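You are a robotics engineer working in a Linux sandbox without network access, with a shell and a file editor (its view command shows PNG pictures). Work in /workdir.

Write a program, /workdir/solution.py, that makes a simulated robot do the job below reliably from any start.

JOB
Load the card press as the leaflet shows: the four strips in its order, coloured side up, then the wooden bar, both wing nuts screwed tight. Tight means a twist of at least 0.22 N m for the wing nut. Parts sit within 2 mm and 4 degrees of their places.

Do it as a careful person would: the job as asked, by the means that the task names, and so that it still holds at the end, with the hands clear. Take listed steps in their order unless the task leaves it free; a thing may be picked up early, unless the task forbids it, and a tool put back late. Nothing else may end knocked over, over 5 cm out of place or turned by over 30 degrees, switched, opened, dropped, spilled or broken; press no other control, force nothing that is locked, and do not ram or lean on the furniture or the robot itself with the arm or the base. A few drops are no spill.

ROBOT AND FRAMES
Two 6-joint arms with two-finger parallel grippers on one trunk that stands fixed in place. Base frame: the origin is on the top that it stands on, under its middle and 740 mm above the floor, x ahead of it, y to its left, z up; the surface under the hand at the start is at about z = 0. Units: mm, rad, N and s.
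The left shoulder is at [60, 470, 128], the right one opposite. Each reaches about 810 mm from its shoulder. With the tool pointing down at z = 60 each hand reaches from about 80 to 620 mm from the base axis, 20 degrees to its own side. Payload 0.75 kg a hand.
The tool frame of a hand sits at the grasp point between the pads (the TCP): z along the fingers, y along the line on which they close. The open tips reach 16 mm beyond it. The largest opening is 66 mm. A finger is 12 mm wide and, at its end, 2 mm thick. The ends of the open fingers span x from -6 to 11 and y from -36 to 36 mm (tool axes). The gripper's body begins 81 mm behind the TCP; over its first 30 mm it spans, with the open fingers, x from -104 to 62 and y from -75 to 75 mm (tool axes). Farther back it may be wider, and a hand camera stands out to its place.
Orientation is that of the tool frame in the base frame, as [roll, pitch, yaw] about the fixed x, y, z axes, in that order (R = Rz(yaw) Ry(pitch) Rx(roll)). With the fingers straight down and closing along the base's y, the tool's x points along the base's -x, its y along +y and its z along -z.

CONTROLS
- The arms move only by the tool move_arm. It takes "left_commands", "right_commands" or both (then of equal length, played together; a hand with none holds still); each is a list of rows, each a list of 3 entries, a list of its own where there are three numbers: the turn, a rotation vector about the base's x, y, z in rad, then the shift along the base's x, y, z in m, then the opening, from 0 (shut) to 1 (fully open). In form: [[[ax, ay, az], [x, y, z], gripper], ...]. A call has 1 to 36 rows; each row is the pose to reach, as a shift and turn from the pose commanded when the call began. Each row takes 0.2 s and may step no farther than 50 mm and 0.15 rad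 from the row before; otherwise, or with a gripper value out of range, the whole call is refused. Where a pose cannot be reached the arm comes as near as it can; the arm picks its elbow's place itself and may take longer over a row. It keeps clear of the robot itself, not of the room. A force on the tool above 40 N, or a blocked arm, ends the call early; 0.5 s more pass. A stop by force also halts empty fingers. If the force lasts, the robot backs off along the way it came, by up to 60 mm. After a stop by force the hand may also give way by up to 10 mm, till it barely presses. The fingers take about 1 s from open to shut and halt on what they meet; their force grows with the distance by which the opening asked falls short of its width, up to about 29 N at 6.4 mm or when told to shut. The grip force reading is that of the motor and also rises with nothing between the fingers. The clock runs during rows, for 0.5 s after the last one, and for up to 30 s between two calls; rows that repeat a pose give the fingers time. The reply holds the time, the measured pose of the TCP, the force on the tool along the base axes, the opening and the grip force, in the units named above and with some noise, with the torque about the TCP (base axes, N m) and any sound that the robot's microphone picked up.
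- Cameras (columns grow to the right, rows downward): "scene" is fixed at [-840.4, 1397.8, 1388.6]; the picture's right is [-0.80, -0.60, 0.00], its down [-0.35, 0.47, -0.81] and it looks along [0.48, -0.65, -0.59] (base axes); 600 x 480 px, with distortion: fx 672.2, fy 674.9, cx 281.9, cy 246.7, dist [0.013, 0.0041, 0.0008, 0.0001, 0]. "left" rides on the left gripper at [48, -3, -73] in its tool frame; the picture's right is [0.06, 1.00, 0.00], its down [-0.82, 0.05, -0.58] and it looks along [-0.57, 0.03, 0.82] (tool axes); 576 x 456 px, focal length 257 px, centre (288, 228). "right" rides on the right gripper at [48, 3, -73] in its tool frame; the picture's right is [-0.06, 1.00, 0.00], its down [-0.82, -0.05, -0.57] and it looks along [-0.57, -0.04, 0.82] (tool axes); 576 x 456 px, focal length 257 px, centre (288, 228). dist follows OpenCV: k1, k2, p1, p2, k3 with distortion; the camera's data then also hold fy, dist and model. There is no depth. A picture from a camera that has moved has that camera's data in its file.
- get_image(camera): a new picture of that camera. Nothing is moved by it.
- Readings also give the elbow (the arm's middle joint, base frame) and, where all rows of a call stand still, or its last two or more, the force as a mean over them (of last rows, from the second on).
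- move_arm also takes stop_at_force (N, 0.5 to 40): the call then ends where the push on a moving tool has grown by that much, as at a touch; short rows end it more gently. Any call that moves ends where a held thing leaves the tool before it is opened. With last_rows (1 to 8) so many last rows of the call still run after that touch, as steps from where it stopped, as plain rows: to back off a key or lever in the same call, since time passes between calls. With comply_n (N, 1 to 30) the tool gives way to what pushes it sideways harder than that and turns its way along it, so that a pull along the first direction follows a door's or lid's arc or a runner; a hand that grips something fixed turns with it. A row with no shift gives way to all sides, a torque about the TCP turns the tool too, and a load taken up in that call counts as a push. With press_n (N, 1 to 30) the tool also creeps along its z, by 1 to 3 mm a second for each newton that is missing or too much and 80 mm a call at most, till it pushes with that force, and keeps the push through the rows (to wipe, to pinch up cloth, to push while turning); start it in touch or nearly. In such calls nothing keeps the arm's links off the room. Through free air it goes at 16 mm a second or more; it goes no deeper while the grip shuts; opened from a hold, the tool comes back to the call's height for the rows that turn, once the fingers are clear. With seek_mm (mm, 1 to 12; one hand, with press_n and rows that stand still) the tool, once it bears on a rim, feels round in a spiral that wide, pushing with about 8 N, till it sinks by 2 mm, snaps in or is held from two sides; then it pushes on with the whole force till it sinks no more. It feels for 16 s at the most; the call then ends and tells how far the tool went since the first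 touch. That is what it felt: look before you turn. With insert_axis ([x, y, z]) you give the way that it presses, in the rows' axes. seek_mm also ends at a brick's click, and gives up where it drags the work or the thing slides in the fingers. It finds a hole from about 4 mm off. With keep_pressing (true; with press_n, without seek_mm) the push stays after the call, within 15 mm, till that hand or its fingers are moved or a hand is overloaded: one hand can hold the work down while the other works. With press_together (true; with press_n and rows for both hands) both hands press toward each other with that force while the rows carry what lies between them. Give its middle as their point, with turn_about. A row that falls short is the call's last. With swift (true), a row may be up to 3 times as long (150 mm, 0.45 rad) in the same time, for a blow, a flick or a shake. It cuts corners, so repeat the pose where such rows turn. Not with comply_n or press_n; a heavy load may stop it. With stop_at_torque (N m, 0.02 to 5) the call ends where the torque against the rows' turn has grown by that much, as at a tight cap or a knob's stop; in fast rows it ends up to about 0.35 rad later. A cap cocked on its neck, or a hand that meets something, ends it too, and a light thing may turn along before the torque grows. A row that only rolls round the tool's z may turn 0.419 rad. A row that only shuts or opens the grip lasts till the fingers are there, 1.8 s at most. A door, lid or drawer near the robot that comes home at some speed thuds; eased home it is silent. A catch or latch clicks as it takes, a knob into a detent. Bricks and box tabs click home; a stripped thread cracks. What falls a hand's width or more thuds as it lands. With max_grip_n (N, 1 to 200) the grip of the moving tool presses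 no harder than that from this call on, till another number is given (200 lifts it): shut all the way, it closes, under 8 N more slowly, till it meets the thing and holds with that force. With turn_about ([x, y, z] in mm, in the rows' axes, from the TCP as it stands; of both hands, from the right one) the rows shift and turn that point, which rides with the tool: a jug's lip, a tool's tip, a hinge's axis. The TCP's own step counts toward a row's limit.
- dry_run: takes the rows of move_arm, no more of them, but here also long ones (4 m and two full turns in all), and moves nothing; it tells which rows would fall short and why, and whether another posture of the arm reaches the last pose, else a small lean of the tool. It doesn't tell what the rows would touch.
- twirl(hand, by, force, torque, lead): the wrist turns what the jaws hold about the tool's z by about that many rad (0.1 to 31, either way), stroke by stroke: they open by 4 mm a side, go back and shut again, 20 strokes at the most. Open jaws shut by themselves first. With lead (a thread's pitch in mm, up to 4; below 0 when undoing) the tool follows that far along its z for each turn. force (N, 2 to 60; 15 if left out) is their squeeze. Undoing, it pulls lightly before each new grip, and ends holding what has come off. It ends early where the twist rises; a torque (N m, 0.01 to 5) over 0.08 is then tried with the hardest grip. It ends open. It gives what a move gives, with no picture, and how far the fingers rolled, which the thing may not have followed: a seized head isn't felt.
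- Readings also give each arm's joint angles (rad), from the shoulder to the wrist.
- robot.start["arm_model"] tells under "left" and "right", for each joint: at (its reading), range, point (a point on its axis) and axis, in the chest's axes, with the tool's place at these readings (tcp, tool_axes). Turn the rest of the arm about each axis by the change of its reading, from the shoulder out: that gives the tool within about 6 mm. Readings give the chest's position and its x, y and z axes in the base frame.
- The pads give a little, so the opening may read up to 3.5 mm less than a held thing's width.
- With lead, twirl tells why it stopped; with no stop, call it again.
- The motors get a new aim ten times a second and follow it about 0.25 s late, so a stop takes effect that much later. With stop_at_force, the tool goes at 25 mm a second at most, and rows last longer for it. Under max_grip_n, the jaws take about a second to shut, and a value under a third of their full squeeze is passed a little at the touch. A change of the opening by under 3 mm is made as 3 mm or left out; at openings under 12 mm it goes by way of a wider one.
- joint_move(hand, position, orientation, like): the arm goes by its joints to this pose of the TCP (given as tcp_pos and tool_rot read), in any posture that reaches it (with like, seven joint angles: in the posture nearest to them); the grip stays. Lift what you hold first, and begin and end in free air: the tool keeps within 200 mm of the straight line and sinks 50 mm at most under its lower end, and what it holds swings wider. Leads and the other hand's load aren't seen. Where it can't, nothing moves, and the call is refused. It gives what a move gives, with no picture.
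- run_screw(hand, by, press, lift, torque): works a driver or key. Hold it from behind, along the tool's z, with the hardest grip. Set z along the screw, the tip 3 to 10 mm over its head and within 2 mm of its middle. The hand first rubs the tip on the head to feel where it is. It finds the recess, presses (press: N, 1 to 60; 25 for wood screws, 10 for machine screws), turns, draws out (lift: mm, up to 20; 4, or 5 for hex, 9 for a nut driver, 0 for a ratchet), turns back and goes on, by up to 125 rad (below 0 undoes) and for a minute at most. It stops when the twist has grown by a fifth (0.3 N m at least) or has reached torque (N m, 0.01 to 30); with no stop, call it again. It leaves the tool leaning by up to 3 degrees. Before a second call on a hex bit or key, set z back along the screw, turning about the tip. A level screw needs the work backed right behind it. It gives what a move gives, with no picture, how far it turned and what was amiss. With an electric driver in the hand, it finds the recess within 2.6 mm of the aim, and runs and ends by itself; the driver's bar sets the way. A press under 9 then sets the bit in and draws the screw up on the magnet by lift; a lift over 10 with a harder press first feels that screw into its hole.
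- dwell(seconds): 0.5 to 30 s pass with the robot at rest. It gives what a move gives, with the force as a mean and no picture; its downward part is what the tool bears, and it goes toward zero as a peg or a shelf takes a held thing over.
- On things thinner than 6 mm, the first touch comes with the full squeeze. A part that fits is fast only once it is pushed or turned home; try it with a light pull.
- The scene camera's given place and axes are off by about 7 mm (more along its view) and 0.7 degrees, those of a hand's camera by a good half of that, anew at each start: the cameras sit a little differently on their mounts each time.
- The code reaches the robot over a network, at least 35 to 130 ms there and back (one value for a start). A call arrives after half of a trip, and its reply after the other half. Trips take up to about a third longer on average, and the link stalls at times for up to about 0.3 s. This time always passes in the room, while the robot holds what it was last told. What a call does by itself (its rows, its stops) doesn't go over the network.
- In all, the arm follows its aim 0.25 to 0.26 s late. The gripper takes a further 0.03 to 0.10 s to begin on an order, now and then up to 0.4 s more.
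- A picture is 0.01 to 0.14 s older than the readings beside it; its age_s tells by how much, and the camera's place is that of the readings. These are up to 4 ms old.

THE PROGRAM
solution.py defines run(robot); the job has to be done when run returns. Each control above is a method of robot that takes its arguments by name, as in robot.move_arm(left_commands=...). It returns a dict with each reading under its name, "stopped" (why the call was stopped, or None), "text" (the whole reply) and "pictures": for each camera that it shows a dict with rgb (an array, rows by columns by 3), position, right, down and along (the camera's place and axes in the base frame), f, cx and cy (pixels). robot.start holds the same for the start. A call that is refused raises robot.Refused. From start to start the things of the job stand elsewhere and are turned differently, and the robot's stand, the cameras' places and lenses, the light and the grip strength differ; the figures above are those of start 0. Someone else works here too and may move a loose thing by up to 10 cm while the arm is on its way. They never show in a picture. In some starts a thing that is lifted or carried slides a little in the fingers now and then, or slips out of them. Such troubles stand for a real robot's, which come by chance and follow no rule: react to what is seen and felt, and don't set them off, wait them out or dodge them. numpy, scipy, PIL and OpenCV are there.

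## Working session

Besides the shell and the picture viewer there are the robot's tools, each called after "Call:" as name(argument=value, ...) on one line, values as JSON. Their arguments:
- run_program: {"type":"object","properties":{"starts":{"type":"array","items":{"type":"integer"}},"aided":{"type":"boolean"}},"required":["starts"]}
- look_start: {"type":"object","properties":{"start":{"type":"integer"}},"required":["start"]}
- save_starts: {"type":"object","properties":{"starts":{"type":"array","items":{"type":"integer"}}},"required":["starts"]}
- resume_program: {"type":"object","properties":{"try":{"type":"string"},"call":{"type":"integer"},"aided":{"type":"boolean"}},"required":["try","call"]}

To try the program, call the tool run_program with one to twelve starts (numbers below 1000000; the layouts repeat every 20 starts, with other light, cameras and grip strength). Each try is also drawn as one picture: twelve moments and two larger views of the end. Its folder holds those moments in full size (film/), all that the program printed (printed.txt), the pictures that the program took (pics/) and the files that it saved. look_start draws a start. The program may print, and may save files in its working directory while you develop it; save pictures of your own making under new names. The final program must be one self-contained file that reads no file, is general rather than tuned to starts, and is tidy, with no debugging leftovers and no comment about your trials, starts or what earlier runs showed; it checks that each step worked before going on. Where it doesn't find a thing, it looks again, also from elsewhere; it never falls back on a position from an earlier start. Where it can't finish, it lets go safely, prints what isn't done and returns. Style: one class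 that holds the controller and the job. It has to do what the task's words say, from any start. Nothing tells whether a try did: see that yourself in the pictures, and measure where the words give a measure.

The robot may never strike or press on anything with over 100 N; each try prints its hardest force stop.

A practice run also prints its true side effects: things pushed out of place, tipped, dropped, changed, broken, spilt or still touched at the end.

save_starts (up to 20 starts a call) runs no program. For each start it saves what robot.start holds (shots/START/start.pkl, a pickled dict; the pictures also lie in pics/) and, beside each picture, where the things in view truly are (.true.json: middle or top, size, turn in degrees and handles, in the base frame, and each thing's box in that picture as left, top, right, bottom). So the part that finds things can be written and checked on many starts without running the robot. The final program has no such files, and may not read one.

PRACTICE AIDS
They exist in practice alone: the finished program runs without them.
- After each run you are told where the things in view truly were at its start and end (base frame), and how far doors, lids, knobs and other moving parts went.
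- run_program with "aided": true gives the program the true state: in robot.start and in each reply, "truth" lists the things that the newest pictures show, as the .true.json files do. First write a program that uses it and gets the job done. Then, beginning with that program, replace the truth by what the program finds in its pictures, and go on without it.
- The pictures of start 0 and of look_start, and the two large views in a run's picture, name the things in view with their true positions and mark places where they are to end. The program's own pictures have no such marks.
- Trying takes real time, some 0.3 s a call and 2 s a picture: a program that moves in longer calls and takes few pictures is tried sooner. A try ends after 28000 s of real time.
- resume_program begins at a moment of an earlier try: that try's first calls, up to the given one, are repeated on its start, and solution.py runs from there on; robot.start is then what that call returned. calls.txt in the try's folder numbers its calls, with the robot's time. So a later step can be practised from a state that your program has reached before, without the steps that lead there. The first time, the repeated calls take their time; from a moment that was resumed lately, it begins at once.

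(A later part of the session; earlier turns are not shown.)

View /workdir/v/a.png

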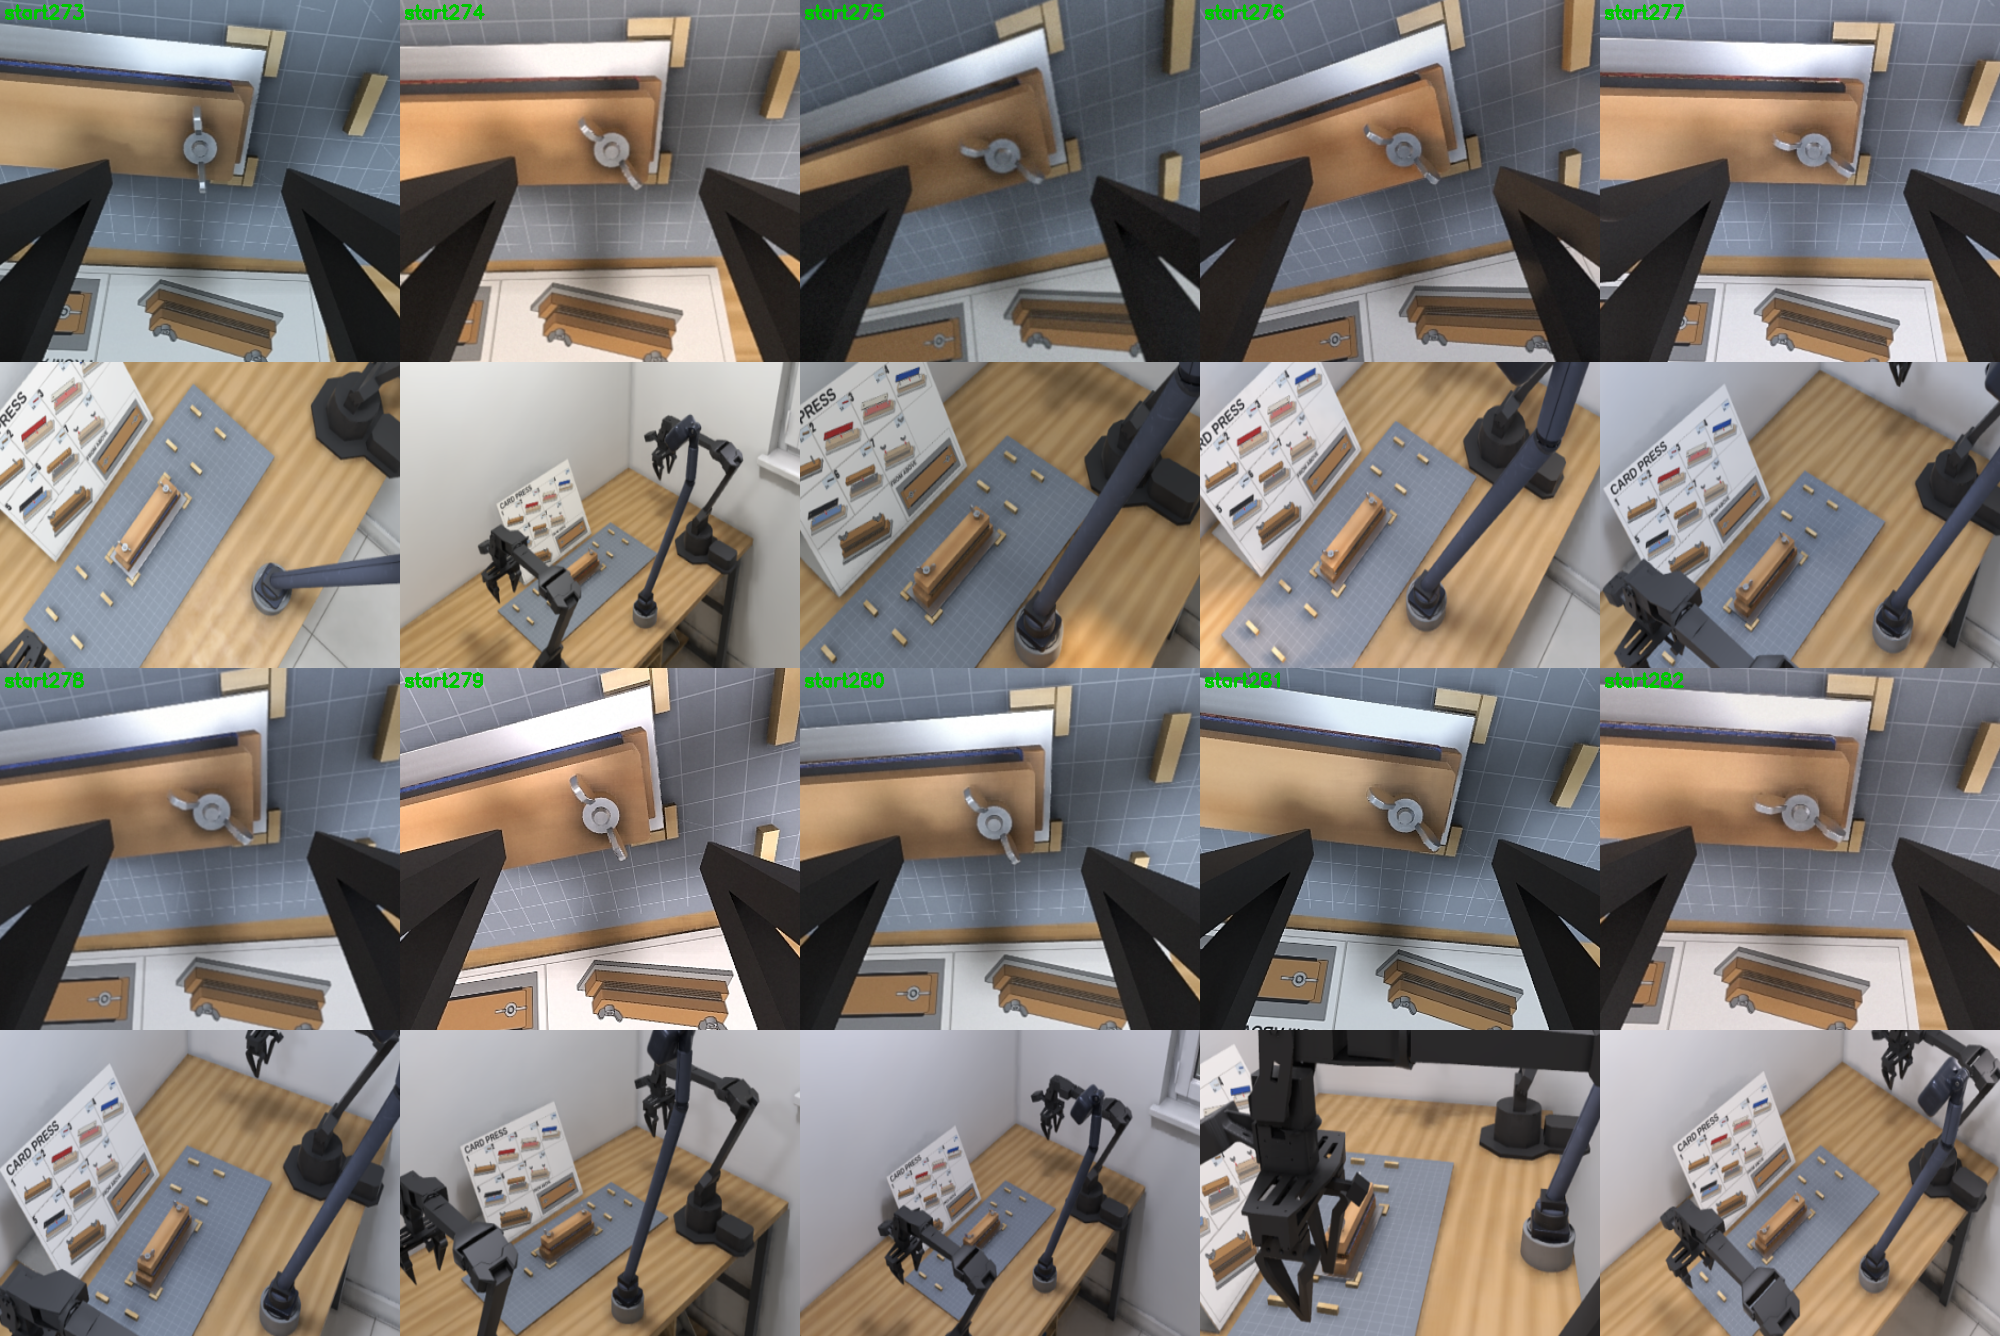

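View /workdir/v/b.png

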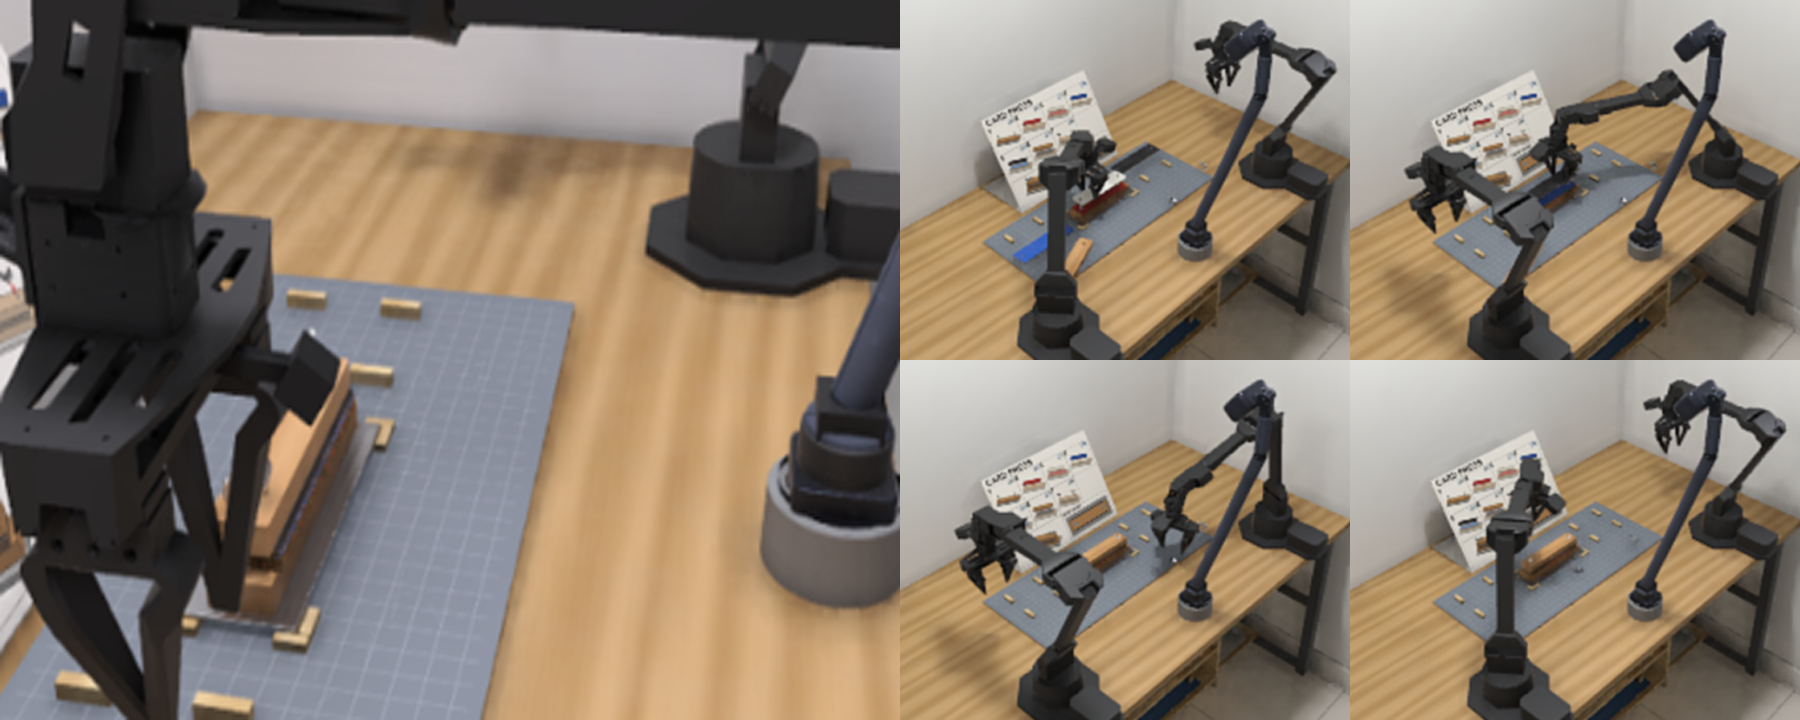

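```bash
cd /workdir && cmp solution.py old/solution_v2.py && echo same && ls runs/052_start281/pics | tail -12 && tail -25 runs/052_start281/printed.txt
```

```text
same
444_left.json
444_left.png
449_left.json
449_left.png
472_left.json
472_left.png
474_left.json
474_left.png
538_left.json
538_left.png
540_left.json
540_left.png
Done: red, white, blue, black, the bar and both wing nuts.
```

View /workdir/runs/052_start281/pics/399_right.png

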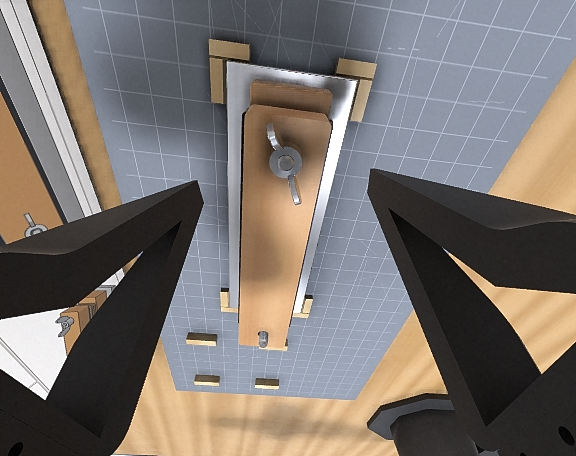

